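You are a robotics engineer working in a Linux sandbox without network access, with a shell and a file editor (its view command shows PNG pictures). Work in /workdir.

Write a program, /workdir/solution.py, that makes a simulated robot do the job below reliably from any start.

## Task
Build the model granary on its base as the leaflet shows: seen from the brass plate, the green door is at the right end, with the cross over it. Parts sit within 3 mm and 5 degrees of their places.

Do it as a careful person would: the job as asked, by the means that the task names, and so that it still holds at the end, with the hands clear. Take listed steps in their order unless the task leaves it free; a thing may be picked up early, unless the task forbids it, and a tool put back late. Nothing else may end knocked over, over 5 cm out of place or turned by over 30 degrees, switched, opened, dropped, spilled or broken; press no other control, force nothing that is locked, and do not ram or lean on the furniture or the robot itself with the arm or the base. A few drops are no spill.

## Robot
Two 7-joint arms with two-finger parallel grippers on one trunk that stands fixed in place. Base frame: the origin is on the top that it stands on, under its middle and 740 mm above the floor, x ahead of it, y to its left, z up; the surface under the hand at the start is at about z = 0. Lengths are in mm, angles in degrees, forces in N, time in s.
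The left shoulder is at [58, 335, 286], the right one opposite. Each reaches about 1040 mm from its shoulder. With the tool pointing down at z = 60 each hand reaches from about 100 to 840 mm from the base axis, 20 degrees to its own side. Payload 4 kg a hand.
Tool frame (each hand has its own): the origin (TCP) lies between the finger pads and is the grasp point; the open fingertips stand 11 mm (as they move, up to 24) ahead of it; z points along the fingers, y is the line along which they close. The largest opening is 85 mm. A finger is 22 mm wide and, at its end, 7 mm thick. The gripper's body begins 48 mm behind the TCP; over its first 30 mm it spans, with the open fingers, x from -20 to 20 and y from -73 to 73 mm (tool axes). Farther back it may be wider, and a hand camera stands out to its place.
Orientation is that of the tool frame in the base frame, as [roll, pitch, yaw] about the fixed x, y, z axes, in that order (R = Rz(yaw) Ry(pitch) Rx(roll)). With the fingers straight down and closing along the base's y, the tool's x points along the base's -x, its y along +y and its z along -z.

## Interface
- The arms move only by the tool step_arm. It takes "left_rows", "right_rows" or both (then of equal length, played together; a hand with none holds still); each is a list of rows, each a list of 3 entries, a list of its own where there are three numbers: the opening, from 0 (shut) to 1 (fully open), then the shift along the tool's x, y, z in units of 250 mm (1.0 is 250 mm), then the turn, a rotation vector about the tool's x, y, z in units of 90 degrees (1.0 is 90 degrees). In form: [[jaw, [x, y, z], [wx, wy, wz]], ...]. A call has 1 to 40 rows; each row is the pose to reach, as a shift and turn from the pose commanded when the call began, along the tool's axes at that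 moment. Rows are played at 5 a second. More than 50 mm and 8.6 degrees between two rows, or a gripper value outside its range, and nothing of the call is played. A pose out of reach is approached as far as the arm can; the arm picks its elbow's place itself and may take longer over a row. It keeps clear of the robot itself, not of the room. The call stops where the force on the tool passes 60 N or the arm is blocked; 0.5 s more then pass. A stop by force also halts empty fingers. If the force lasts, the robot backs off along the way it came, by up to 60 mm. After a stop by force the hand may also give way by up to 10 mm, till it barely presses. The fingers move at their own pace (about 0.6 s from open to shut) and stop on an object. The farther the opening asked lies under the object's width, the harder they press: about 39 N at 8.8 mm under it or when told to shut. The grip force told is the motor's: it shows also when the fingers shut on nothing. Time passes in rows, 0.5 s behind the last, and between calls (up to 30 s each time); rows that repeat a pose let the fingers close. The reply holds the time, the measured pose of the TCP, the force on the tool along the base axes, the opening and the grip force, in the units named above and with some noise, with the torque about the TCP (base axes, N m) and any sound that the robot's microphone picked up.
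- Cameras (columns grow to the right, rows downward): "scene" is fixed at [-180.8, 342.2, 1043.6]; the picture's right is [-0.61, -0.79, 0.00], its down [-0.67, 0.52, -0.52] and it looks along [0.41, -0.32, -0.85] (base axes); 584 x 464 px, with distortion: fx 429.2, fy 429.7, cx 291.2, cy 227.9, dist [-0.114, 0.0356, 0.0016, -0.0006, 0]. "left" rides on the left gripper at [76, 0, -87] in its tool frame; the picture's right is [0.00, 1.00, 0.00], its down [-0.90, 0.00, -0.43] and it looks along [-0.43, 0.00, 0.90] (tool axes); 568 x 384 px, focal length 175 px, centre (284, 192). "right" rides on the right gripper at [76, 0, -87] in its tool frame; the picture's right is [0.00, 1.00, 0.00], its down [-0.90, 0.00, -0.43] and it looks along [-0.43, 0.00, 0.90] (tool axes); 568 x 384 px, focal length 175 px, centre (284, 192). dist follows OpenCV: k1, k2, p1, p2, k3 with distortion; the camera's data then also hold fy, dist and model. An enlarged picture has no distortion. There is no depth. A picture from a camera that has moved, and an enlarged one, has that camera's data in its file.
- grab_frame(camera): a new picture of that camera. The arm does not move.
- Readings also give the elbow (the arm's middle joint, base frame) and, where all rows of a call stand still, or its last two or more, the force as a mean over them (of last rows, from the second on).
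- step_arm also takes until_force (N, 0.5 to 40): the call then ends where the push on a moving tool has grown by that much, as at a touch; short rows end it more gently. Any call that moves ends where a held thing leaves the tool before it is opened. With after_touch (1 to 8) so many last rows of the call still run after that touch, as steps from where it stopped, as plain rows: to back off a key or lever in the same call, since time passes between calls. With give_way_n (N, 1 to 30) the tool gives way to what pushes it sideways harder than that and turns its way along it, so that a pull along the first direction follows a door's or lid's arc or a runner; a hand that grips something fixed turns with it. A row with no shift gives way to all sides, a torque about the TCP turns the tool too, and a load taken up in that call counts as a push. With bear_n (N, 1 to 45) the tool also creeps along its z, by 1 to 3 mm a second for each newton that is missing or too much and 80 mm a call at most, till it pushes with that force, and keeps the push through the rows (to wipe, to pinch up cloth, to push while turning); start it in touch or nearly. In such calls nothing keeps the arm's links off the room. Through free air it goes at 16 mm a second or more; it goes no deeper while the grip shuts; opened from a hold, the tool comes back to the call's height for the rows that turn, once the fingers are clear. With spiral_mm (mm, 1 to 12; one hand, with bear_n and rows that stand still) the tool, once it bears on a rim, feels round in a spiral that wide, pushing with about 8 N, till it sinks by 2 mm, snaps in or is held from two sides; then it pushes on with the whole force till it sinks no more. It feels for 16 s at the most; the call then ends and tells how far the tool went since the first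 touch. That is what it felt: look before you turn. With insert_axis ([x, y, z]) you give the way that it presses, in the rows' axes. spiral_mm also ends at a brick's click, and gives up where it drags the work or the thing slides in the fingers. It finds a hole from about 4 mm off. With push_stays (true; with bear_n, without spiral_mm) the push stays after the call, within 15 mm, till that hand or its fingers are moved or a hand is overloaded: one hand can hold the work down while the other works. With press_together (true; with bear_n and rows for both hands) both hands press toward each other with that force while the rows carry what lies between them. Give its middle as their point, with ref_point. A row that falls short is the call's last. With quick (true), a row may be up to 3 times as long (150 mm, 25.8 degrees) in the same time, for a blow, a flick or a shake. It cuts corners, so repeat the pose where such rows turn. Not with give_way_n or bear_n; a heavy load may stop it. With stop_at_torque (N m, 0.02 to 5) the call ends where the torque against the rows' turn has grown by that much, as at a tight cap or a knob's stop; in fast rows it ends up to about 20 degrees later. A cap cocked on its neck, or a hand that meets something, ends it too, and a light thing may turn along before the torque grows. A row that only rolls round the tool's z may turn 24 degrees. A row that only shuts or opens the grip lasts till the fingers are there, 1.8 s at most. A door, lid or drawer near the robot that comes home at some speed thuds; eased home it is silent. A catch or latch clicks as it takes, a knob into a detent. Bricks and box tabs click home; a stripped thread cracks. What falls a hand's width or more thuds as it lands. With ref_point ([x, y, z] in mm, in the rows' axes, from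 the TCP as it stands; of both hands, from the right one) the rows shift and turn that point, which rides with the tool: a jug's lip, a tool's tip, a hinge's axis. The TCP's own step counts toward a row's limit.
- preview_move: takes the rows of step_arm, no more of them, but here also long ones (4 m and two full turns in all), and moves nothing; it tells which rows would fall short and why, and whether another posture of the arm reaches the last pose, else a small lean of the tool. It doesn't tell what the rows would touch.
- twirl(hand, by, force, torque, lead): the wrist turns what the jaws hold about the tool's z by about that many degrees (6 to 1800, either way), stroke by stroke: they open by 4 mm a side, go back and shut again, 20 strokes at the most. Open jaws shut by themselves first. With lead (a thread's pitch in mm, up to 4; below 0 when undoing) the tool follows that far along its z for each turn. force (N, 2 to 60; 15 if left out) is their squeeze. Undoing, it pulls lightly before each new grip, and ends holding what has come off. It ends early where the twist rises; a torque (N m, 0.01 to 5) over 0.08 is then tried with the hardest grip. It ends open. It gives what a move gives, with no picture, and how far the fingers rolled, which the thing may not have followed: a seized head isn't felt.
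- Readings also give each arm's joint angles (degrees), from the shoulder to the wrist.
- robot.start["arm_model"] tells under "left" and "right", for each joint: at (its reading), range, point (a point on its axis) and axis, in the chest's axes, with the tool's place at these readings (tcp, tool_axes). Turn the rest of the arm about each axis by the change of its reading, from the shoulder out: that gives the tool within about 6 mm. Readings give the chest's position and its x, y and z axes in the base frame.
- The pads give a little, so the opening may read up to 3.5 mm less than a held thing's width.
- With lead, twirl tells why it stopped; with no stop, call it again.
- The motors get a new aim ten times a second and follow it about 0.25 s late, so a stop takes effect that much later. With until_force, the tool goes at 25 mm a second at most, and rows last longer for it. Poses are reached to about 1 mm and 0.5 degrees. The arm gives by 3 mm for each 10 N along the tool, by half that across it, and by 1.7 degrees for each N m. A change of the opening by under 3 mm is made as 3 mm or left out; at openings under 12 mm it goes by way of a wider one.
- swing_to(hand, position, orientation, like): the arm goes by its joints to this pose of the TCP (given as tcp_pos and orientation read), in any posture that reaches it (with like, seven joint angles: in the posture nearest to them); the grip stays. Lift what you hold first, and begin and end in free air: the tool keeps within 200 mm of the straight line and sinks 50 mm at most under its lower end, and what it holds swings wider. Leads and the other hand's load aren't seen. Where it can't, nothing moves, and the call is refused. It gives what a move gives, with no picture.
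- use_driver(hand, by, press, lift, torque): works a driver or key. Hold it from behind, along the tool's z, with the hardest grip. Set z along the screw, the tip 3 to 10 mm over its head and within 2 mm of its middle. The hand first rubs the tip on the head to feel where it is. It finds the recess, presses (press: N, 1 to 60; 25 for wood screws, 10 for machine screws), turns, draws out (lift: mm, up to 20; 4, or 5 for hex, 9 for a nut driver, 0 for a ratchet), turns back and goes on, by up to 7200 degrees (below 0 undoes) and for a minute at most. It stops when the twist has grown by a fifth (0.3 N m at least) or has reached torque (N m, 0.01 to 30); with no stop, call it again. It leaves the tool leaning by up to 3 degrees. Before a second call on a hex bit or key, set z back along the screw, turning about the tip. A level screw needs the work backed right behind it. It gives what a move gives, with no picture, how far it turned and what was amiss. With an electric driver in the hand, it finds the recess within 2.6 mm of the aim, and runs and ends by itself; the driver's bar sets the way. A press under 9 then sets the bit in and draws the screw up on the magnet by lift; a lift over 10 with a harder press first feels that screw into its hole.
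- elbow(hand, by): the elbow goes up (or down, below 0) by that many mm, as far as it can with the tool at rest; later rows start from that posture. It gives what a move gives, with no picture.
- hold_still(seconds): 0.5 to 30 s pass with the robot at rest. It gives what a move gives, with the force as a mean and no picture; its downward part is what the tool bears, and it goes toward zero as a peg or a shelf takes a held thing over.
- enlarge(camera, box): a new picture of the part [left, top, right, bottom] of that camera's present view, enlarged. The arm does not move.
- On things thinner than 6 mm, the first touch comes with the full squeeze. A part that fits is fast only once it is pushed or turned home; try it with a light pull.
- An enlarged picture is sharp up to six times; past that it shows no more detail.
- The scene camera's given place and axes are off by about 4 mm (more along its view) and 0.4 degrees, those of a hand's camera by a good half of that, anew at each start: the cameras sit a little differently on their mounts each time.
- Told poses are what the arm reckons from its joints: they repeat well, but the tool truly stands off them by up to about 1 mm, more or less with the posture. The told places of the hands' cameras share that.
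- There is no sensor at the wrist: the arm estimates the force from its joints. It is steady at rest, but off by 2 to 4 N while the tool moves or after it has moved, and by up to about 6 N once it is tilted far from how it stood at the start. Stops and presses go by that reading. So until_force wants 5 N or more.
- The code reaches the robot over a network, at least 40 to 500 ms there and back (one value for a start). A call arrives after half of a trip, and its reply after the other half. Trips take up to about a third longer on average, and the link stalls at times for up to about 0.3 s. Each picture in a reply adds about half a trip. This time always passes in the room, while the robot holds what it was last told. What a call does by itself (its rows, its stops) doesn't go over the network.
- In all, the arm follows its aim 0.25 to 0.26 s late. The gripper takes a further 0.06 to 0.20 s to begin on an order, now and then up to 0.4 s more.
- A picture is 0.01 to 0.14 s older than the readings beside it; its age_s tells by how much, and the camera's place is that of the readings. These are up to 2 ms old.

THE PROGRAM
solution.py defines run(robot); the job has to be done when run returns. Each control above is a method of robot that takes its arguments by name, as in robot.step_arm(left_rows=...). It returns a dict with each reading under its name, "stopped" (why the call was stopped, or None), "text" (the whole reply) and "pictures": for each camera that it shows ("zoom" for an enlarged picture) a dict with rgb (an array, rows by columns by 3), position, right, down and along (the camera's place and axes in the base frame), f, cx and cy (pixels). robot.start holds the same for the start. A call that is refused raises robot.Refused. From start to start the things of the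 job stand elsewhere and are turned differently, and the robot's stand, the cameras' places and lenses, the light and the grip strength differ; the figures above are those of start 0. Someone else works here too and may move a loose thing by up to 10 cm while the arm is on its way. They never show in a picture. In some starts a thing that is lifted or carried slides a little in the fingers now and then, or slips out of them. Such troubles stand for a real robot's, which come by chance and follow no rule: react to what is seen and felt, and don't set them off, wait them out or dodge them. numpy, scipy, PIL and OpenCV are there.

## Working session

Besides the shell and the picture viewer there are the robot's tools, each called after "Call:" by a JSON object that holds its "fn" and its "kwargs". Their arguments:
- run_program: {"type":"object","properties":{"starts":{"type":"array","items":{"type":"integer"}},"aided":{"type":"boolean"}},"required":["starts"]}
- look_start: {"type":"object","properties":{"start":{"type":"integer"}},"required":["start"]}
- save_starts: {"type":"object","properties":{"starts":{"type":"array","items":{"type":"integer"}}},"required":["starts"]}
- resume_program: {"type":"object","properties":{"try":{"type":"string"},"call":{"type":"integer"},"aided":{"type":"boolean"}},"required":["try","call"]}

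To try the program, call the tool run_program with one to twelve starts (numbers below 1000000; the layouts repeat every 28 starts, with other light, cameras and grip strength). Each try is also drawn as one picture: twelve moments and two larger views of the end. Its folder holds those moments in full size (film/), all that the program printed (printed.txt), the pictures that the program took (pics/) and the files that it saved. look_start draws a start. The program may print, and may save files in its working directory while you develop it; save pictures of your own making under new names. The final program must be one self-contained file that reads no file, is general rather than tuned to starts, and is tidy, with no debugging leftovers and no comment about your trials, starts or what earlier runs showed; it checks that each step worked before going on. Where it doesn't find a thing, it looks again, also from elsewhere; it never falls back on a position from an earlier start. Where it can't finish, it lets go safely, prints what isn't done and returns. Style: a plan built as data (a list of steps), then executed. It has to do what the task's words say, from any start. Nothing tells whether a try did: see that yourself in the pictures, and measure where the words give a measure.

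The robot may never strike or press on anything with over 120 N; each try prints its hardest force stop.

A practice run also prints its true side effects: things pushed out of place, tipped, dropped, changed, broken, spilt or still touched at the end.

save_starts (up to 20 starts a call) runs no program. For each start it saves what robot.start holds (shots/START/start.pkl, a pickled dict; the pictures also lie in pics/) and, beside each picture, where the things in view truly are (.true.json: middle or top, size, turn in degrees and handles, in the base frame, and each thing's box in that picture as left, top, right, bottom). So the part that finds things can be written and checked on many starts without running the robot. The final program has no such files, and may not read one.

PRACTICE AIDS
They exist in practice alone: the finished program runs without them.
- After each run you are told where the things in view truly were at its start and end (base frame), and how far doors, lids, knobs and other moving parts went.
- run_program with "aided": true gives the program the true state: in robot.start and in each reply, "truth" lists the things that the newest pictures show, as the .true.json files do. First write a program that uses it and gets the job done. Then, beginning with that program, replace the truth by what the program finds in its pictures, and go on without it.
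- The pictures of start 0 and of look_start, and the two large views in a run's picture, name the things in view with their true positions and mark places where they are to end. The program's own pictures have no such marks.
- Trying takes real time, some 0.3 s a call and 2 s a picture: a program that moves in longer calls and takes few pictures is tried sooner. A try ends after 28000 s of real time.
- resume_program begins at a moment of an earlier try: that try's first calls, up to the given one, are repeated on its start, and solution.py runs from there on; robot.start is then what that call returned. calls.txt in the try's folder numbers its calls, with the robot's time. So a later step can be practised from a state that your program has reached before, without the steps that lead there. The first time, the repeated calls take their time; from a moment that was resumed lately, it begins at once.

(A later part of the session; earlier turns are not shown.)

```bash
cd /workdir && cat src/g_find.py src/h_cell.py
```

```text
# ---------------------------------------------------------------- finding things on the table

LEVELS = (3.0, 9.0, 15.0, 27.0, 43.0, 56.0, 68.0)
PAINTS = ("table", "red", "wood", "grey")


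def paints(view):
    """For each pixel, how much it looks like each of PAINTS, from 0 to 100."""
    if view.paints is None:
        red, blue = np.subtract(tints(view), np.reshape(view.tint, (2, 1, 1)), dtype=np.float32)
        table, brick = np.clip((red + 0.17) / 0.1, 0, 1), np.clip((-0.47 - red) / 0.12, 0, 1)
        wood = np.clip(blue / 0.1, 0, 1) * (1 - table - brick)
        view.paints = np.round(100 * np.dstack([table, brick, wood, 1 - table - brick - wood])).astype(np.uint8)
    return view.paints


def unexplained(view, known, table):
    """The view's paints, with nothing said where it looks past the table or at a known body."""
    covered = ndimage.binary_dilation(view.silhouette([*known, *view.screens]), iterations=3)
    return paints(view) * (view.silhouette([table]) & ~covered)[..., None]


def evidence(images, views, grid):
    """For each of PAINTS, level and cell: how well the views agree that there is such paint, up to 40."""
    maps = np.empty((len(PAINTS), len(LEVELS), *grid.size[::-1]), np.int8)
    for k, level in enumerate(LEVELS):
        seen = np.zeros((*grid.size[::-1], len(PAINTS)), np.uint16)
        for view, image in zip(views, images):
            seen += grid.rectify(view, image, level)
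        table, red, wood, grey = np.moveaxis(seen, -1, 0) / (seen.sum(-1, dtype=np.float32) + 70.0)
        maps[:, k] = 40 * np.array([np.minimum(2.5 * table, 1.0), red - 3 * table, wood + 0.5 * (grey + red) - 3 * table, grey + 0.3 * wood - 3 * table])
    return maps


def template(kind, rest):
    """Probes in and closely round a resting thing, as rows of x, y, level, paint and weight."""
    things = [(kind, rest)] + [(part, rest @ place) for part, place in kind.cargo]
    corners = np.vstack([carry(pose, part.shape.corners) for part, pose in things])
    dice = np.random.default_rng(0)
    levels = dice.integers(0, np.searchsorted(LEVELS, corners[:, 2].max()), 8000)
    points = np.column_stack([dice.uniform(corners.min(0)[:2] - 10, corners.max(0)[:2] + 10, (8000, 2)), np.take(LEVELS, levels)])
    distances = np.array([part.shape.distance(carry(inverse(pose), points)) for part, pose in things])
    paint = np.take([PAINTS.index(part.paint) for part, _ in things], distances.argmin(0))
    outside = np.min([part.shape.distance(carry(inverse(pose), points - drop * UP))
                      for part, pose in things for drop in (-20, -10, 0, 10, 20)], axis=0)
    inside, halo = np.flatnonzero(distances.min(0) < -0.7)[:130], np.flatnonzero((outside > 3.5) & (outside < 10))[:110]
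    return np.vstack([np.column_stack([points[inside, :2], levels[inside], paint[inside], np.full(len(inside), 0.6 / len(inside))]),
                      np.column_stack([points[halo, :2], levels[halo], 0 * halo, np.full(len(halo), 0.4 / len(halo))])])


def likely_poses(kind, rest, maps, grid, count):
    """The places where the evidence suits a thing that rests in this way, the best first."""
    probes = template(kind, rest)
    middle = probes[probes[:, 3] > 0, :2].mean(0)
    probes[:, :2] -= middle
    extent = np.abs(probes[:, :2]).max()
    pad = int(1.5 * extent / grid.cell) + 6
    padded = np.pad(maps, ((0, 0), (0, 0), (pad, pad), (pad, pad)))
    layers = np.ravel_multi_index((probes[:, 3].astype(int), probes[:, 2].astype(int), pad, pad), padded.shape)

    def scores(cells, yaw):
        steps = np.round(carry(turn(z=yaw), probes[:, :3])[:, :2] / grid.cell).astype(int)
        starts = cells @ [1, padded.shape[3]]
        return sum(padded.ravel()[starts + step] * weight for step, weight in zip(layers + steps @ [1, padded.shape[3]], probes[:, 4] / 40))

    stride = 1 if extent < 60 else 3
    used = np.unique(probes[probes[:, 3] > 0, 2]).astype(int)
    cells = np.argwhere(maps[1:, used, ::stride, ::stride].max((0, 1)) > 12)[:, ::-1] * stride
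    span = 360.0 / len(kind.symmetries) if rest[2, 2] > 0.99 else 360.0
    yaws = np.arange(0.0, span, 15.0 if extent < 60 else 5.0)
    table = np.array([scores(cells, yaw) for yaw in yaws])
    found = []
    while len(found) < count and table.size and table.max() > 0.3:
        k, cell = np.unravel_index(table.argmax(), table.shape)
        found.append(shift(*(grid.low + cells[cell] * grid.cell)) @ turn(z=yaws[k]) @ shift(*-middle) @ rest)
        table[:, np.linalg.norm(cells - cells[cell], axis=1) * grid.cell < max(18.0, extent / 2)] = 0.0
    return found


def likeness(body, views, images):
    """How well a body's silhouette covers one unexplained patch in the views: 1 for a perfect match."""
    hit = missed = 0.0
    for view, image in zip(views, images):
        pixels = view.project(carry(body.pose, body.shape.corners))
        if view.shows(pixels).any():
            low, high = np.maximum(pixels.min(0) - 8, 0).astype(int), (pixels.max(0) + 9).astype(int)
            window = np.s_[low[1]:high[1], low[0]:high[0]]
            inside, table, thing = view.silhouette([body])[window], image[window][..., 0] / 100, image[window][..., 1:].sum(-1) / 100
            core = ndimage.binary_erosion(inside)
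            ring = ndimage.binary_dilation(inside, iterations=6) & ~ndimage.binary_dilation(inside, iterations=2)
            hit += thing[inside].sum()
            missed += 3 * table[core].sum() + 1.5 * thing[ring].sum()
    return hit / (hit + missed + 100.0)


def overlap(body, others):
    """Whether a body reaches well into one of the others."""
    points = carry(body.pose, body.shape.skin(5.0))
    return any(min(clearance(points, [other], 0.0), clearance(carry(other.pose, other.shape.skin(5.0)), [body], 0.0))
               < -2.0 - 0.04 * body.shape.radius for other in others)


def recognise(wanted, views, known, table, least):
    """Those of the wanted kinds of thing that the views show beside the known bodies, at least so plainly."""
    grid = Grid(table.shape.corners.min(0)[:2], table.shape.corners.max(0)[:2], 2.5)
    images = [unexplained(view, known, table) for view in views]
    maps = evidence(images, views, grid)
    guesses = []
    for kind in dict.fromkeys(wanted):
        for rest in kind.rests:
            upright = rest is kind.rests[0]
            wide = ((4, 4, 0, 0, 0, 20) if kind.small else (12, 12, 0, 0, 0, 5)) if upright else (6, 6, 3, 15, 15, 15)
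            fine = (4, 4, 0, 0, 0, 10 if kind.small else 3) if upright else (3, 3, 3, 10, 10, 10)
            for pose in likely_poses(kind, rest, maps, grid, 2 + upright * wanted.count(kind)):
                near = [view for view in views if view.shows(view.project(carry(pose, kind.shape.corners))).any()]
                cargo = [Body(part.shape, pose @ place) for part, place in kind.cargo]
                found = fit(Body(kind.shape, pose), near, known + cargo, freedom(wide), freedom(fine))
                quality = found.support * likeness(Body(kind.shape, found.pose), views, images) - 0.05 * (not upright)
                if quality > least:
                    guesses.append((quality, kind, found.pose))
    wanted, accepted = list(wanted), []
    for _, kind, pose in sorted(guesses, key=lambda guess: -guess[0]):
        if kind in wanted and not overlap(Body(kind.shape, pose), known + [thing.body for thing in accepted]):
            wanted.remove(kind)
            accepted.append(Thing(kind, pose))
    return accepted


def panel_contrast(panel, pose, views, bodies):
    """How much a panel's tint stands out from the face round it, and how many pixels of it tell so."""
    normal = pose[:3, :3] @ panel.normal
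    inner, outer = (carry(pose, points) for points in (panel.inner, panel.outer))
    contrast = area = 0.0
    for view in views:
        sight = view.eye - inner.mean(0)
        seen = [points[view.shows(view.project(points), 2) & ~hidden(view.eye, points, bodies + view.screens)] for points in (inner, outer)]
        if unit(sight) @ normal > 0.2 and min(map(len, seen)) > 4:
            logs = [np.log(view.colours(view.project(points)) + 6.0) for points in seen]
            pixels = panel.area * len(seen[0]) / len(inner) * (unit(sight) @ normal) * view.focus ** 2 / (sight @ sight)
            contrast += pixels * (np.median(logs[0], axis=0) - np.median(logs[1], axis=0)) @ panel.hue
            area += pixels
    return contrast / (area + 1e-9), area


# ---------------------------------------------------------------- the table with both arms over it

LARGE = (BASE, ROOF, FLOOR, WALL_RACK, LEAFLET, TRAY, GABLE_RACK)
SMALL = (PILLAR,) * 6 + (CAPSTONE,) * 6 + (CROSS, PINNACLE)
SURVEY_HEIGHT = 335.0

Obstacles = namedtuple("Obstacles", "bodies cloud tall")


class Cell:
    """Knows where things are, and moves the arms between them."""

    def __init__(self, robot):
        self.arms = [Arm(robot, name) for name in ("left", "right")]
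        self.things = []
        self.corners = table_outline([View(picture) for picture in robot.start["pictures"].values()])
        self.top = Body(Shape([np.array([[x, y, z] for x, y in self.corners for z in (-1.0, 0.0)])]), np.eye(4))
        middles = (self.corners + np.roll(self.corners, 1, 0)) / 2
        self.outward = unit(middles - self.corners.mean(0))
        self.rims = (middles * self.outward).sum(1)
        half_widths = np.linalg.norm(middles - self.corners.mean(0), axis=1)
        self.long_sides = half_widths < half_widths.mean()
        self.set_bounds(self.long_sides & (self.rims > 200.0))

    def set_bounds(self, walls):
        """Keep the arms inside those of the table's edges where a wall may stand, and near its ends."""
        self.bounds = self.rims + np.where(walls, -25.0, np.where(self.long_sides, 400.0, 90.0))
        self.rests = {}
        for arm in self.arms:
            poses = [arm.cartesian([290.0, arm.side * azimuth, 350.0, 0.0, 0.0, 0.0]) for azimuth in range(70, -31, -10)]
            self.rests[arm] = next((pose for pose in poses if self.within_bounds(carry(pose, gripper(OPENING)[1].corners), 15.0)), poses[-1])

    def within_bounds(self, points, margin=0.0):
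        return (points[..., :2] @ self.outward.T + margin < self.bounds).all()

    def on_table(self, points, margin=0.0):
        return (points[..., :2] @ self.outward.T + margin < self.rims).all(-1)

    def other(self, arm):
        return self.arms[1 - self.arms.index(arm)]

    def bodies(self, *without):
        return [Body(MAST, np.eye(4))] + [thing.body for thing in self.things if thing not in without and not thing.lost]

    def obstacles(self, arm, *without, now=False):
        """What an arm must keep off, the other one being at rest or where it is now."""
        other = self.other(arm)
        rest = other.aim if now else self.rests[other]
        idle = [other.links(rest, other.postures([rest])[1][0]), Body(gripper(OPENING)[1], rest), Body(CAMERA_CASE, rest)]
        bodies = self.bodies(arm.load, *without) + idle + [Body(arm.column, np.eye(4))]
        cloud = np.vstack([carry(pose, shape.skin(5.0 if shape.radius < 160 else 14.0)) for shape, pose in bodies])
        return Obstacles(bodies, cloud[cloud[:, 2] > 1.0], [body for body in bodies[:-1] if body.shape.radius > 160])

    def room(self, arm, pose, hand, obstacles, enough):
        """How near the hand comes to the obstacles, up to enough; below zero if the arm cannot be there."""
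        (strain,), (elbow,) = arm.postures([pose])
        forearm = np.linspace(elbow, carry(pose, -WRIST * UP), 5)
        hand = hand + [Body(CAMERA_CASE, pose)]
        corners = np.vstack([carry(body.pose, body.shape.corners) for body in hand])
        if not (np.isfinite(strain) and self.within_bounds(corners) and self.within_bounds(forearm, 40.0)):
            return -1.0
        if clearance(forearm, obstacles.tall, 70.0) < 70.0 or min(lowest(hand[1]), lowest(hand[-1])) < 6.0:
            return -1.0
        low, high = corners.min(0) - enough, corners.max(0) + enough
        cloud = obstacles.cloud[obstacles.cloud[:, 2] > low[2]]
        least = clearance(cloud[((cloud > low) & (cloud < high)).all(1)], hand, enough)
        return clearance(corners, obstacles.bodies, least) if 0.0 < least < min(enough, 8.0) else least

    def detours(self, arm, start, end):
        """Polar poses to pass on the way: up, in towards the shoulder, round it, out and down; the plainest first."""
        far, top = max(start[0], end[0]), max(start[2], end[2])
        ways = itertools.product((0.0, 35.0, 70.0, 120.0, 180.0, 260.0), [far] + [radius for radius in (520.0, 400.0, 290.0) if radius < far])
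        for lift, radius in sorted(ways, key=lambda way: way[0] + 1.2 * (far - way[1])):
            high = [arm.raised(polar, top + lift) for polar in (start, end)]
            yield [high[0], *(np.array([min(polar[0], radius), *polar[1:]]) for polar in high), high[1]]
        dice = np.random.default_rng(0)
        for _ in range(120):
            high = [arm.raised(polar, max(polar[2], dice.choice([0.0, polar[2] + 35.0, polar[2] + 100.0, 320.0]))) for polar in (start, end)]
            via = arm.raised([dice.uniform(190.0, 480.0), 0.0, 0.0, 0.0, 0.0, dice.choice([0.0, start[5], end[5]])], dice.uniform(130.0, 380.0))
            yield [high[0], *(np.array([via[0], polar[1] + dice.normal(0.0, 15.0), *via[2:]]) for polar in (start, end)), high[1]]

    def routes(self, arm, goal):
        """Free ways to a pose, as lists of poses; those that keep well clear of everything come first."""
        start, end = arm.polar_now(), arm.polar(goal)
        obstacles = self.obstacles(arm, now=True)

        @functools.cache
        def room(*polar):
            pose = arm.cartesian(polar)
            hand = arm.hand(pose, arm.width)
            return min(*map(lowest, hand), self.room(arm, pose, hand, obstacles, 22.0))

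        def clear(poses, margin):
            for polar in (arm.polar(pose).round(3) for pose in poses[len(poses) // 2::-1] + poses[len(poses) // 2:]):
                needs = [room(*one) - 3.0 + 0.06 * max(apart(arm.cartesian(one), arm.cartesian(polar))[0] - 60.0, 0.0) for one in (start, end)]
                if room(*polar) < min(margin, *needs):
                    return False
            return True

        for margin, count in ((22.0, 24), (10.0, None)):
            for vias in itertools.islice(self.detours(arm, start, end), count):
                legs = [arm.arc(a, b) for a, b in itertools.pairwise([start, *vias, end])]
                if all(clear(leg, margin) for leg in legs):
                    yield [pose for leg in legs for pose in leg + leg[-1:]][:-1]

    def follow_route(self, arm, goal, onward):
        """Take the first route that the robot can follow, also on to the onward poses; tells whether it got there."""
        for path in itertools.islice(self.routes(arm, goal), 8):
            if not path or arm.can_follow(path[::-max(2, len(path) // 18)][::-1] + onward):
                if not arm.follow(path):
                    return True
                arm.move(shift(z=30.0) @ arm.aim)
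                break
        return False

    def travel(self, arm, goal, *onward):
        self.park(self.other(arm))
        if abs(arm.joints[2]) > 80.0 and apart(arm.aim, goal)[0] > 200.0:
            self.park(arm)
        if not self.follow_route(arm, goal, list(onward)):
            if next(self.routes(arm, goal), None) is not None:
                self.park(arm)
            if not self.follow_route(arm, goal, list(onward)):
                arm.shunned.append(goal)
                raise Trouble(f"the {arm.name} arm finds no way to {goal[:3, 3].round()}")

    def at_rest(self, arm):
        return max(apart(arm.aim, self.rests[arm])) < 5.0

    def park(self, arm):
        if not (self.at_rest(arm) or any(self.follow_route(arm, self.rests[arm], []) for _ in range(2))):
            raise Trouble(f"the {arm.name} arm finds no way back")
        arm.unwind()

    def stations(self, points, count):
        """Arms and poses, clear above everything, from which the points are all seen from several sides."""
        choices = []
        for arm in self.arms:
            obstacles = self.obstacles(arm)
            rings = ((270.0, 12.0), (300.0, -5.0), (430.0, 0.0), (580.0, 0.0), (760.0, -25.0))
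            for (radius, lean), azimuth, spin in itertools.product(rings, range(-75, 106, 20), (0.0, -80.0, 80.0)):
                pose = arm.cartesian([radius, arm.side * azimuth, SURVEY_HEIGHT, 0.0, lean, spin])
                if pose[1, 3] * arm.side > -60.0 and pose[0, 3] > 0.0:
                    view = arm.view_from(pose)
                    pixels, steepness = view.project(points), -unit(points - view.eye)[:, 2]
                    seen = view.shows(pixels, 25) & (pixels[:, 1] < 205)
                    if seen.any() and self.room(arm, pose, view.screens, obstacles, 30.0) >= 30.0:
                        seen &= ~hidden(view.eye, points, obstacles.tall + [Body(arm.column, np.eye(4))])
                        choices.append((arm, pose, seen * np.clip((steepness - 0.5) / 0.25, 0, 1), view.eye))
        sights, eyes = (np.array([choice[k] for choice in choices]) for k in (2, 3))
        chosen, covered, fresh = [], np.zeros(len(points)), np.ones(len(choices))
        for _ in range(min(count, len(choices))):
            best = np.argmax(fresh * (sights @ 0.5 ** covered))
            chosen.append(choices[best][:2])
            covered += sights[best]
            fresh *= np.clip(np.linalg.norm(eyes - eyes[best], axis=1) / 160.0, 0, 1)
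        return chosen

    def look_round(self, points, count):
        """Wide pictures of the points from several stations, as lists by arm."""
        views = {arm: [] for arm in self.arms}
        stations = self.stations(points, count)
        while stations:
            def effort(k):
                arm, pose = stations[k]
                change = (arm.polar(pose) - arm.polar_now()) * [1.0, 8.0, 1.0, 5.0, 5.0, 5.0]
                return np.linalg.norm(change) + 5000.0 * self.at_rest(arm)

            arm, pose = stations.pop(min(range(len(stations)), key=effort))
            try:
                self.travel(arm, pose)
            except Trouble:
                continue
            for half, shown in zip(([0, 20, 284, 212], [284, 20, 568, 212]), (np.less, np.greater)):
                if shown(arm.view_from(pose).project(points)[:, 0], 284).any():
                    views[arm].append(self.screened(arm.enlarge(half)))
        return views

    def spots(self, spacing):
        """Points all over that part of the table which the arms reach."""
        points = Grid(self.corners.min(0), self.corners.max(0), spacing).points.reshape(-1, 2)
        points = np.column_stack([points, np.zeros(len(points))])
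        nearest = np.min([np.linalg.norm(points[:, :2] - arm.shoulder[:2], axis=1) for arm in self.arms], axis=0)
        return points[self.on_table(points, 20.0) & (nearest < 1040.0) & (nearest > 60.0) & (points[:, 0] > -40.0)]

    def screened(self, view):
        """The view, knowing where both arms may be in its way."""
        for arm in self.arms:
            view.screens.append(arm.links(arm.pose, arm.elbow))
            if np.linalg.norm(view.eye - arm.pose[:3, 3]) > 150.0:
                view.screens += arm.hand(arm.pose, arm.width) + [Body(CAMERA_CASE, arm.pose)]
        return view

    def first_survey(self):
        """Look over the whole table with both hands; returns each arm's views."""
        for arm in self.arms:
            start = arm.polar_now()
            high = arm.raised(start, max(start[2], SURVEY_HEIGHT))
            arm.follow(arm.arc(start, high) + arm.arc(high, high * [1, 1, 1, 0, 0, 0]))
            arm.raise_elbow()
        return self.look_round(self.spots(40.0), 15)

    def forget_all(self):
        """Begin with the whole kit, none of it found yet."""
        self.things = [Thing(kind, np.eye(4)) for kind in LARGE + SMALL]
        for carrier in list(self.things):
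            for kind, place in carrier.kind.cargo:
                self.things.append(Thing(kind, place))
                self.things[-1].carrier, self.things[-1].sunk = carrier, RACK_DEPTH
            self.mark(carrier, lost=True)

    def riders(self, thing):
        return [rider for rider in self.things if rider.carrier is thing]

    def mark(self, thing, lost):
        for one in [thing] + self.riders(thing):
            one.lost = lost

    def identify(self, views, kinds, least):
        """Note where the views show lost things of the given kinds."""
        wanted = [thing for thing in self.things if thing.lost and thing.carrier is None and thing.kind in kinds]
        known = self.bodies() + [Body(arm.column, np.eye(4)) for arm in self.arms]
        for found in recognise([thing.kind for thing in wanted], views, known, self.top, least) if wanted else ():
            thing = next(thing for thing in wanted if thing.lost and thing.kind is found.kind)
            halves = [found.pose, found.pose @ turn(z=180.0)]
            self.relocate(thing, min(halves, key=lambda pose: apart(pose, thing.pose)[1]))
            self.mark(thing, lost=False)

    def of_kind(self, kind):
        return [thing for thing in self.things if thing.kind is kind and not thing.lost]

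    def identify_all(self, views, small=True):
        for kind in LARGE:
            self.identify(views, [kind], 0.12)
        for least in (0.5, 0.42, 0.34, 0.26, 0.15) * small:
            self.identify(views, SMALL, least)

    def take_stock(self, by_arm):
        """Calibrate the hand cameras on the large things, then find everything."""
        views = sum(by_arm.values(), [])
        for arm, own in by_arm.items():
            arm.tint = table_tint(own)
            for view in own:
                view.tint = arm.tint
        for small in (False, True):
            self.forget_all()
            self.identify_all(views, small)
            for arm, own in by_arm.items():
                arm.mount = calibrate(own, [thing.body for thing in self.things if thing.kind is not LEAFLET and not thing.lost])
                for view in own:
                    view.remount(arm.mount)

    def with_panel(self, panel, choices, views):
        """Which of the choices, each a thing and a pose for it, has the panel; looks again if the views do not tell."""
        for _ in range(3):
            votes = []
            for thing, pose in choices:
                contrast, pixels = panel_contrast(panel, pose, views, self.bodies(thing))
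                votes.append(np.clip(contrast - 0.18, -0.2, 0.2) * min(pixels, 200.0))
            if np.ptp(votes) > 8.0:
                return choices[np.argmax(votes)]
            ahead = np.vstack([carry(pose, panel.outer + 40.0 * panel.normal) for _, pose in choices])
            views = views + sum(self.look_round(ahead, 5).values(), [])
        raise Trouble(f"the {panel.name} is not to be seen")

    def orient(self, views):
        """Tell the base's front by its plate, the door gable by its door, and the wall's side by the leaflet."""
        for leaflet in self.of_kind(LEAFLET):
            nearness = np.where(self.long_sides, self.rims - self.outward @ leaflet.pose[:2, 3], np.inf)
            self.set_bounds(nearness == nearness.min())
        if not (self.of_kind(BASE) and self.of_kind(GABLE_RACK)):
            raise Trouble("the base or the gables are not to be found")
        base, pose = self.with_panel(BRASS_PLATE, [(base, base.pose @ turn(z=yaw)) for base in self.of_kind(BASE) for yaw in (0, 180)], views)
        base.pose, base.place = pose, np.eye(4)
        gable, _ = self.with_panel(GREEN_DOOR, [(gable, gable.pose) for gable in self.of_kind(PLAIN_GABLE)], views)
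        gable.kind, gable.shape = DOOR_GABLE, DOOR_GABLE.shape

    def relocate(self, thing, pose):
        """Note a thing's new pose; whatever it carries goes with it."""
        for rider in self.riders(thing):
            rider.pose = pose @ inverse(thing.pose) @ rider.pose
        thing.pose = pose

    def review(self, views):
        """Count as lost whatever the views should show plainly and do not."""
        loads = [arm.load for arm in self.arms]
        for thing in self.things:
            if not (thing.lost or thing in loads or thing.kind is LEAFLET):
                found = fit(thing.body, views, self.bodies(thing, *loads), None, freedom((2, 2, 1, 0, 0, 1)))
                if found.count > 25 and found.support < 0.25:
                    thing.carrier = None
                    self.mark(thing, lost=True)

    def search(self, thing):
        """Look for a lost thing, first round where it was and then farther off."""
        self.mark(thing, lost=True)
        spots = self.spots(30.0)
        for radius, count in ((110.0, 4), (250.0, 6), (2000.0, 15)):
            near = np.linalg.norm(spots[:, :2] - thing.pose[:2, 3], axis=1) < radius + thing.shape.radius
            views = sum(self.look_round(spots[near], count).values(), [])
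            self.review(views)
            self.identify_all(views)
            if not thing.lost:
                return
        raise Trouble(f"the {thing.kind.name} is nowhere to be seen")
```

```bash
cd /workdir && cat src/i_plan.py src/j_steps.py src/k_build.py
```

```text
# ---------------------------------------------------------------- choosing arm and grasp

Site = namedtuple("Site", "pose rise")
Stance = namedtuple("Stance", "cost tool exit")
Leg = namedtuple("Leg", "cost arm grasp pick put site")
IN_HAND = None
HOVER = 22.0
SLIDE_SHIFT, SLIDE_TURN = 40.0, 25.0


def engagement(body, tool, width, exit_):
    """How far the fingers must go in a direction to be clear of a body."""
    return (carry(body.pose, body.shape.corners) @ exit_).max() - (carry(tool, gripper(width)[0].corners) @ exit_).min()


class Planner:
    """Finds the easiest way to bring one thing from where it is to a site."""

    def __init__(self, cell, thing):
        self.cell, self.thing, self.kind = cell, thing, thing.kind
        self.obstacles = {arm: cell.obstacles(arm, thing, *cell.riders(thing)) for arm in cell.arms}
        self.known = {}

    def strains(self, arm, grasps, site):
        """Tool poses for each grasp and each alike turn of the thing at a site, and how awkward they are."""
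        tools = site.pose @ self.kind.symmetries @ np.array([grasp.tool for grasp in grasps])[:, None]
        tips = np.array([(own[:, 2, :3] @ gripper(grasp.width)[0].corners.T).min(1) for own, grasp in zip(tools, grasps)])
        clear = tips + tools[..., 2, 3] > 0.9
        flat = tools[clear]
        strain = np.maximum(arm.postures(flat)[0], arm.postures(shift(z=site.rise + HOVER) @ flat)[0])
        strain += (np.maximum(-arm.side * flat[:, 1, 3] - 40.0, 0.0) / 110.0) ** 2
        for shunned in arm.shunned:
            near = np.linalg.norm(flat[:, :2, 3] - shunned[:2, 3], axis=1) < 70.0
            strain += near * np.where(np.einsum("kij,ij->k", flat[:, :3, :3], shunned[:3, :3]) > 2.9, 50.0, 6.0)
        strains = np.full(clear.shape, np.inf)
        strains[clear] = strain
        return tools, strains

    def tightness(self, arm, tool, width, way):
        """How closely the hand passes other things along a way to a pose: 0 is clear, infinite is blocked."""
        key = (arm, tool.round(2).tobytes(), width, way.round(1).tobytes())
            least = 7.0
            for share in (0.0, 0.2, 0.6, 1.0):
                pose = shift(*share * way) @ tool
                if least >= 1.5:
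                    hand = [Body(shape, pose) for shape in (*gripper(width + GAP), gripper(width)[0])]
                    least = self.cell.room(arm, pose, hand, self.obstacles[arm], least)
            self.known[key] = ((7.0 - least) / 2.5) ** 2 if least >= 1.5 else np.inf

    def stance(self, arm, grasp, site, tools, strains, limit=np.inf):
        """The best of the tool poses that one grasp leaves at a site; the hand comes from above, or else along its fingers."""
        best = Stance(limit, None, None)
        for k in np.argsort(strains):
            exits = [(UP, 0.0), (-tools[k, :3, 2], 3.0)] if site.rise == 0.0 and -0.98 < tools[k, 2, 2] < -0.3 else [(UP, 0.0)]
            for exit_, extra in exits:
                if strains[k] + extra < best.cost:
                    length = max(site.rise, engagement(Body(self.kind.shape, site.pose), tools[k], grasp.width, exit_)) + HOVER
                    cost = strains[k] + extra + self.tightness(arm, tools[k], grasp.width, length * exit_)
                    best = Stance(cost, tools[k], exit_) if cost < best.cost else best
        return best

    def leg(self, start, end, limit=np.inf):
        """The easiest carry from one site to another in a single grasp, if there is one under the limit."""
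        if start is IN_HAND:
            arm = next(arm for arm in self.cell.arms if arm.load)
            tools, strains = self.strains(arm, [arm.grasp._replace(tool=inverse(arm.held))], end)
            put = self.stance(arm, arm.grasp, end, tools[0], strains[0], limit)
            return None if put.tool is None else Leg(put.cost, arm, arm.grasp, None, put, end)
        grasps, options, best = self.kind.grasps, [], None
        for arm in self.cell.arms:
            (picks, pick_strains), (puts, put_strains) = (self.strains(arm, grasps, site) for site in (start, end))
            for k, grasp in enumerate(grasps):
                bound = grasp.cost + pick_strains[k].min() + put_strains[k].min()
                options.append((bound, arm, grasp, (picks[k], pick_strains[k]), (puts[k], put_strains[k])))
        for bound, arm, grasp, picking, putting in sorted(options, key=lambda option: option[0]):
            if bound >= limit:
                break
            pick = self.stance(arm, grasp, start, *picking, limit - grasp.cost - putting[1].min())
            if pick.tool is not None:
                put = self.stance(arm, grasp, end, *putting, limit - grasp.cost - pick.cost)
                if put.tool is not None:
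                    limit = grasp.cost + pick.cost + put.cost
                    best = Leg(limit, arm, grasp, pick, put, end)
        return best

    def free_sites(self, near, rest):
        """Places on open table where the thing can rest in a given way, the nearest to a point first."""
        points = self.cell.spots(25.0)
        points = points[np.argsort(np.linalg.norm(points - near, axis=1))]
        corners = carry(rest, self.kind.shape.corners)
        middle = (corners.min(0) + corners.max(0)) / 2 * [1, 1, 0]
        span = np.abs(corners - middle)[:, :2].max() + 35.0
        cloud = np.vstack([obstacles.cloud for obstacles in self.obstacles.values()])
        points = points[self.cell.on_table(points, span) & (cKDTree(cloud[cloud[:, 2] < 130.0, :2]).query(points[:, :2])[0] > span)]
        yaws = np.arange(0.0, 360.0 / len(self.kind.symmetries), 30.0) if rest[2, 2] > 0.99 else np.arange(0.0, 360.0, 45.0)
        while len(points):
            yield from (Site(shift(*points[0]) @ turn(z=yaw) @ shift(*-middle) @ rest, 0.0) for yaw in yaws)
            points = points[np.linalg.norm(points - points[0], axis=1) > 70.0]

    def way(self, start, end):
        """The first leg of the easiest way to a site: straight there, or to a place from which it goes on in a new grasp."""
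        best = self.leg(start, end)
        if best is None and start is not IN_HAND and self.leg(start, start) is None:
            return None
        limit = best.cost - self.kind.regrasp if best else np.inf
        near = (self.thing.pose[:3, 3] + end.pose[:3, 3]) / 2
        for rest in self.kind.rests[:1 if self.thing.pose[2, 2] > 0.9 else 2]:
            for site in itertools.islice(self.free_sites(near, rest), 60 if limit > 0.0 else 0):
                onward = self.leg(site, end, limit)
                if onward is None and best is None and rest[2, 2] < 0.9:
                    onward = self.leg(site, Site(shift(*site.pose[:2, 3]) @ turn(z=bearing(site.pose[:, 1])) @ self.kind.rests[0], 0.0))
                first = onward and self.leg(start, site, limit - onward.cost)
                if first:
                    best, limit = first._replace(cost=first.cost + onward.cost + self.kind.regrasp), first.cost + onward.cost - 0.5
        return best

    def slide(self, pose):
        """The easiest way to slide the thing over the table to a pose, if nothing is in its way."""
        start, skin, best = Site(self.thing.pose, 0.0), self.kind.shape.skin(5.0), None
        gaps = [clearance(carry(one, skin), self.obstacles[self.cell.arms[0]].bodies, 8.0) for one in [start.pose] + between(start.pose, pose, 10.0)]
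        if min(gaps) < gaps[0] - 1.0 or not self.cell.on_table(carry(pose, skin)).all():
            return None
        for arm in self.cell.arms:
            (picks, pick_strains), (puts, put_strains) = (self.strains(arm, self.kind.grasps, site) for site in (start, Site(pose, 0.0)))
            for k, end in np.argwhere(np.isfinite(pick_strains + put_strains)):
                grasp = self.kind.grasps[k]
                limit = (best.cost if best else np.inf) - grasp.cost
                pick = self.stance(arm, grasp, start, picks[k, [end]], pick_strains[k, [end]], limit)
                put = self.stance(arm, grasp, Site(pose, 0.0), puts[k, [end]], put_strains[k, [end]], limit - pick.cost)
                if pick.tool is not None and put.tool is not None:
                    best = Leg(grasp.cost + pick.cost + put.cost, arm, grasp, pick, put, Site(pose, 0.0))
        return best

    def shunt(self, end):
        """A short slide of a rack, well within what leaves it in its place, after which its parts can be brought to a site."""
        cell, rack = self.cell, self.thing
        planners, now = [Planner(cell, rider) for rider in cell.riders(rack)], rack.pose

        def site_after(rider, pose):
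            return Site(pose @ inverse(now) @ rider.pose, RACK_DEPTH)

        def promise(pose):
            return sum(min((np.array([grasp.cost for grasp in one.kind.grasps]) + one.strains(arm, one.kind.grasps, end)[1].min(1)
                            + one.strains(arm, one.kind.grasps, site_after(one.thing, pose))[1].min(1)).min() for arm in cell.arms)
                       for one in planners)

        moves = itertools.product((0.5, 1.0), range(0, 360, 30), (-1.0, -0.5, 0.0, 0.5, 1.0))
        poses = [nudge(rack.home, np.array([*carry(turn(z=heading), [far * SLIDE_SHIFT, 0, 0]), 0, 0, spin * SLIDE_TURN])) for far, heading, spin in moves]
        for hope, pose in sorted(((promise(pose), pose) for pose in poses), key=lambda pair: pair[0]):
            leg = self.slide(pose) if np.isfinite(hope) else None
            if leg:
                cell.relocate(rack, pose)
                legs = [Planner(cell, rider).leg(Site(rider.pose, RACK_DEPTH), end) for rider in cell.riders(rack)]
                cell.relocate(rack, now)
                if all(legs):
                    return leg
        return None


# ---------------------------------------------------------------- the plan

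# A step brings a part of some kind to its place in the base's frame.  The part slides down into it over the
# last `rise` millimetres, guided by the parts of the steps that are named under `on`.
Step = namedtuple("Step", "name kind place rise on")

PLAN = [
    *(Step(f"pillar {k}", PILLAR, shift(x, y, 12.0), 10.0, ["base"]) for k, (x, y) in enumerate(SOCKETS, 1)),
    *(Step(f"capstone {k}", CAPSTONE, shift(x, y, 68.0), 21.0, [f"pillar {k}"]) for k, (x, y) in enumerate(SOCKETS, 1)),
    Step("floor", FLOOR, shift(z=79.0), 10.0, ["base"]),
    Step("door gable", DOOR_GABLE, shift(ENDS[0], 0, 91.0), 10.0, ["floor"]),
    Step("plain gable", PLAIN_GABLE, shift(ENDS[1], 0, 91.0) @ turn(z=180), 10.0, ["floor"]),
    Step("front wall", WALL, shift(0, -38.1, 91.0), 73.5, ["door gable", "plain gable"]),
    Step("back wall", WALL, shift(0, 38.1, 91.0), 73.5, ["door gable", "plain gable"]),
    Step("roof", ROOF, shift(z=150.0), 36.0, ["door gable", "plain gable"]),
    Step("cross", CROSS, shift(ENDS[0], 0, 197.0), 10.0, ["roof"]),
    Step("pinnacle", PINNACLE, shift(ENDS[1], 0, 197.0), 10.0, ["roof"]),
]


# ---------------------------------------------------------------- carrying out the plan

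ATTEMPTS = 4
PLAIN_SIGHT = 0.4
TOUCH = 7.0


def surroundings(body, margin):
    """The corners of a box round a body."""
    corners = body.shape.corners
    return carry(body.pose, box(*zip(corners.min(0) - margin, corners.max(0) + margin)))


def nearest_alike(kind, pose, other):
    """Of the turns of a pose that look alike, the one nearest to another pose."""
    return min(pose @ kind.symmetries, key=lambda alike: apart(alike, other)[1])


class Builder:
    """Does the steps, and tries again where one fails."""

    def __init__(self, robot):
        self.cell = Cell(robot)
        self.built = {}

    def prepare(self):
        by_arm = self.cell.first_survey()
        self.cell.take_stock(by_arm)
        self.cell.orient(sum(by_arm.values(), []))
        self.built["base"], = self.cell.of_kind(BASE)

    def site(self, step):
        """Where a step's part belongs, going by the parts that guide it."""
        guides = [self.built[name] for name in step.on]
        planned, seen = (np.vstack([carry(getattr(guide, key), guide.shape.corners) for guide in guides]) for key in ("place", "pose"))
        spreads = [(points - points.mean(0)) @ [1, 1j, 0] for points in (planned, seen)]
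        frame = shift(*seen.mean(0)) @ turn(z=np.angle(np.vdot(*spreads), deg=True)) @ shift(*-planned.mean(0))
        return Site(frame @ step.place, step.rise)

    def measure(self, thing, views, wide, fine):
        """Correct a thing's pose from the views."""
        found = fit(thing.body, views, self.cell.bodies(thing, *(arm.load for arm in self.cell.arms)), freedom(wide), freedom(fine))
        if found.support < PLAIN_SIGHT or found.count < 12:
            raise Lost(thing)
        self.cell.relocate(thing, found.pose)

    def measure_load(self, arm):
        """Correct how the held part sits in the fingers."""
        part = arm.load
        view = arm.photograph(surroundings(Body(part.shape, arm.pose @ arm.held), 6.0))
        view.screens = view.screens[:2]
        for wide in ((3, 1, 3, 2, 5, 2), (9, 1.5, 9, 3, 20, 3)):
            found = fit(Body(part.shape, arm.pose @ arm.held), [view], [], freedom(wide, arm.pose), freedom((2, 0.5, 2, 1, 3, 1), arm.pose))
            if found.support >= PLAIN_SIGHT:
                arm.held, part.pose = inverse(arm.pose) @ found.pose, found.pose
                return view
        raise Trouble(f"the {part.kind.name} does not sit in the fingers as it should")

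    def vantage(self, arm, hover, things, region):
        """A pose beside the hover from which the camera sees most of the things' edges within a region."""
        obstacles, best = self.cell.obstacles(arm), (0.0, hover)
        low, high = region.min(0), region.max(0)
        distances = (50.0, 130.0) if (high - low).max() > 200.0 else (50.0,)
        for distance, heading, lift in itertools.product(distances, range(0, 360, 45), (15.0, 50.0)):
            pose = shift(*carry(turn(z=heading), [distance, 0.0, lift])) @ hover
            view, seen = arm.view_from(pose), 0.0
            for thing in things:
                points, stretch = edge_points(thing.body, view, self.cell.bodies(thing, arm.load), 5.0)
                inside = ((points > low) & (points < high)).all(1)
                seen += (np.linalg.norm(stretch, axis=1) / np.linalg.norm(points - view.eye, axis=1))[inside].sum()
            seen /= 1.0 + arm.postures([pose])[0][0]
            if seen > best[0] and self.cell.room(arm, pose, view.screens, obstacles, 14.0) >= 14.0:
                best = seen, pose
        return best[1]

    def approach(self, arm, tool, way, things, region):
        """Go to the start of a way to a pose by a second point of view; returns the pictures of a region from both."""
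        hover, views = shift(*way) @ tool, []
        try:
            self.cell.travel(arm, self.vantage(arm, hover, things, region), hover, tool)
            views.append(arm.photograph(region))
        except Lost:
            raise
        except Trouble:
            arm.shunned = arm.shunned[:-1]
        self.cell.travel(arm, hover, tool)
        return views + [arm.photograph(region)]

    def descend(self, arm, tool, step):
        """Go straight to a pose by feel; returns how far short of it a touch ended the move."""
        return apart(arm.pose, tool)[0] if arm.move(tool, step, until_force=TOUCH) else 0.0

    def feel_for_hole(self, arm):
        """Bear lightly on the rim, and let the part find its hole."""
        arm.follow([arm.aim] * 2, bear_n=8.0, spiral_mm=2.5, insert_axis=(-UP @ arm.aim[:3, :3]).tolist())

    def take_hold(self, part, leg):
        """Measure a thing and shut the fingers on it."""
        arm, width, exit_ = leg.arm, leg.grasp.width, leg.pick.exit
        planned = part.pose
        depth = engagement(part.body, leg.pick.tool, width, exit_)
        arm.set_jaw(width + GAP)
        views = self.approach(arm, leg.pick.tool, (depth + HOVER) * exit_, [part], surroundings(part.body, 18.0))
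        if part.pose[2, 2] > 0.98:
            self.measure(part, views, (5, 5, 2, 0, 0, 15 if part.kind.small else 3), (3, 3, 1.5, 0, 0, 5))
        else:
            self.measure(part, views, (5, 5, 3, 10, 10, 10), (3, 3, 1.5, 5, 5, 5))
        part.pose = nearest_alike(part.kind, part.pose, planned)
        tool = part.pose @ inverse(planned) @ leg.pick.tool
        arm.home_in(shift(*(depth + 6.0) * exit_) @ tool, 15.0)
        if self.descend(arm, tool, 5.0) > 2.0:
            arm.move(shift(*(depth + HOVER) * exit_) @ tool, 15.0)
            arm.shunned.append(tool)
            raise Lost(part, "is not clear for the fingers")
        arm.set_jaw(width - 10.0)
        if abs(arm.width - width) > 4.0:
            arm.set_jaw(max(width, arm.width) + GAP)
            arm.move(shift(*(depth + HOVER) * exit_) @ tool, 15.0)
            raise Lost(part)
        arm.load, arm.grasp, arm.held = part, leg.grasp, inverse(tool) @ part.pose

    def pick(self, part, leg):
        arm = leg.arm
        self.take_hold(part, leg)
        part.carrier = None
        arm.move(shift(z=max(part.sunk, 8.0)) @ arm.aim, 4.0)
        part.sunk = 0.0
        arm.move(shift(*(HOVER if leg.pick.exit is UP else 2 * HOVER) * leg.pick.exit) @ arm.aim, 12.0)
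        view = self.measure_load(arm)
        if part.kind is PINNACLE:
            self.tell_tenon(arm, view)

    def slide(self, rack, leg):
        """Slide a rack a little nearer."""
        arm = leg.arm
        self.take_hold(rack, leg)
        arm.load = None
        goal = shift(z=0.5) @ nudge(rack.pose, offset(rack.pose, leg.site.pose) * [1, 1, 0, 0, 0, 1]) @ inverse(arm.held)
        move = offset(arm.aim, goal)
        arm.follow([nudge(arm.aim, move * share) for share in np.linspace(0.0, 1.0, 20)], until_force=20.0)
        self.cell.relocate(rack, nudge(rack.pose, offset(rack.pose, arm.pose @ arm.held) * [1, 1, 0, 0, 0, 1]))
        self.release(arm, rack, leg.put.exit)
        self.measure(rack, [arm.photograph(surroundings(rack.body, 20.0))], (8, 8, 0, 0, 0, 6), (3, 3, 0, 0, 0, 3))

    def tell_tenon(self, arm, view):
        """The pinnacle looks the same from four sides but for its tenon: see which way that stands out against the table."""
        part = arm.load
        masks = [view.silhouette([Body(part.shape, part.pose @ turn(z=yaw))]) for yaw in (0.0, 90.0)]
        votes = [(50.0 - paints(view)[..., 0])[ndimage.binary_erosion(one & ~other)].sum() for one, other in (masks, masks[::-1])]
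        if votes[1] > votes[0]:
            arm.held = arm.held @ turn(z=90.0)
            part.pose = arm.pose @ arm.held

    def release(self, arm, thing, exit_=UP):
        """Let go, and draw the fingers clear."""
        arm.load = None
        arm.set_jaw(arm.grasp.width + GAP)
        arm.move(shift(*(engagement(thing.body, arm.aim, arm.width, exit_) + HOVER) * exit_) @ arm.aim, 12.0)

    def set_down(self, leg):
        arm, part = leg.arm, leg.arm.load
        self.cell.travel(arm, shift(*HOVER * (leg.put.exit + 0.3 * UP)) @ leg.put.tool, leg.put.tool)
        self.measure_load(arm)
        tool = nearest_alike(part.kind, leg.site.pose, part.pose) @ inverse(arm.held)
        arm.move(shift(z=6.0) @ tool, 10.0)
        self.descend(arm, shift(z=-1.0) @ tool, 1.2)
        self.release(arm, part, leg.put.exit)

    def seat(self, leg, step):
        arm, part, guides = leg.arm, leg.arm.load, [self.built[name] for name in step.on]
        region = surroundings(Body(part.shape, leg.site.pose), 28.0)
        if not part.kind.small:
            region = np.vstack([region] + [surroundings(guide.body, 5.0) for guide in guides])
        views = self.approach(arm, leg.put.tool, (step.rise + HOVER) * UP, guides, region)
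        for guide in guides:
            self.measure(guide, views, (5, 5, 3, 0, 0, 2), (3, 3, 2, 0, 0, 1))
        self.measure_load(arm)
        target = nearest_alike(part.kind, self.site(step).pose, part.pose)
        tool = target @ inverse(arm.held)
        arm.home_in(shift(z=step.rise + 3.0) @ tool)
        if self.descend(arm, shift(z=max(step.rise - 10.0, 0.0)) @ tool, 1.2) or self.descend(arm, shift(z=-0.3) @ tool, 2.5):
            self.measure_load(arm)
            if part.pose[2, 3] - target[2, 3] > 0.6 * step.rise and part.refusals >= 2:
                self.feel_for_hole(arm)
                self.measure_load(arm)
            if part.pose[2, 3] - target[2, 3] > 0.6 * step.rise:
                arm.move(shift(z=step.rise + HOVER) @ tool, 8.0)
                part.refusals += 1
                if part.kind is PINNACLE and part.refusals % 2 == 0:
                    arm.held = arm.held @ turn(z=90.0)
                raise Trouble(f"the {part.kind.name} does not go in")
        part.sunk = step.rise + 2.0
        self.release(arm, part)
        self.check(arm, part, step)

    def check(self, arm, part, step):
        """See that a part sits in its place, and count it as built."""
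        views = [arm.photograph(surroundings(part.body, 12.0))]
        self.measure(part, views, (3, 3, 3, 3, 3, 3), (2, 2, 1, 2, 2, 2))
        target = self.site(step).pose
        part.pose = nearest_alike(part.kind, part.pose, target)
        error = offset(target, part.pose)
        if np.linalg.norm(error[:3]) > 3.0 or np.linalg.norm(error[3:5]) > 4.0:
            raise Trouble(f"the {part.kind.name} sits askew")
        part.place, part.carrier = step.place, self.built["base"]
        self.built[step.name] = part

    def choose(self, step):
        """What to move next for a step, and how: the part in a hand, or the nearest loose one, or else its rack."""
        site = self.site(step)
        held = [arm.load for arm in self.cell.arms if arm.load]
        loose = [thing for thing in self.cell.of_kind(step.kind) if thing.place is None]
        for part in held or sorted(loose, key=lambda thing: apart(thing.pose, site.pose)[0]):
            leg = Planner(self.cell, part).way(IN_HAND if held else Site(part.pose, part.sunk), site)
            if leg:
                return part, leg
        for rack in {part.carrier for part in loose if part.carrier}:
            rack.home = rack.pose if rack.home is None else rack.home
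            leg = Planner(self.cell, rack).shunt(site)
            if leg:
                return rack, leg
        raise Trouble(f"no {step.kind.name} can be brought to its place")

    def attempt(self, step):
        for _ in range(8):
            part, leg = self.choose(step)
            if part.kind.cargo:
                self.slide(part, leg)
            elif leg.arm.load is None:
                self.pick(part, leg)
            elif leg.site.rise == 0.0:
                self.set_down(leg)
            else:
                return self.seat(leg, step)
        raise Trouble(f"the {step.kind.name} gets no nearer to its place")

    def recover(self, thing):
        """Find a thing again after it slipped or was moved."""
        for arm in self.cell.arms:
            if not (arm.load or self.cell.at_rest(arm)):
                arm.set_jaw(arm.width + GAP)
                arm.move(shift(z=40.0) @ arm.aim, 12.0)
        self.cell.search(thing.carrier or thing)

    def do(self, step):
        lost = None
        for _ in range(ATTEMPTS):
            try:
                if lost:
                    thing, lost = lost, None
                    self.recover(thing)
                return self.attempt(step)
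            except Trouble as trouble:
                print(f"{step.name}: {trouble}")
                lost = getattr(trouble, "thing", None)
        raise Trouble(f"{step.name} is not in place")
```

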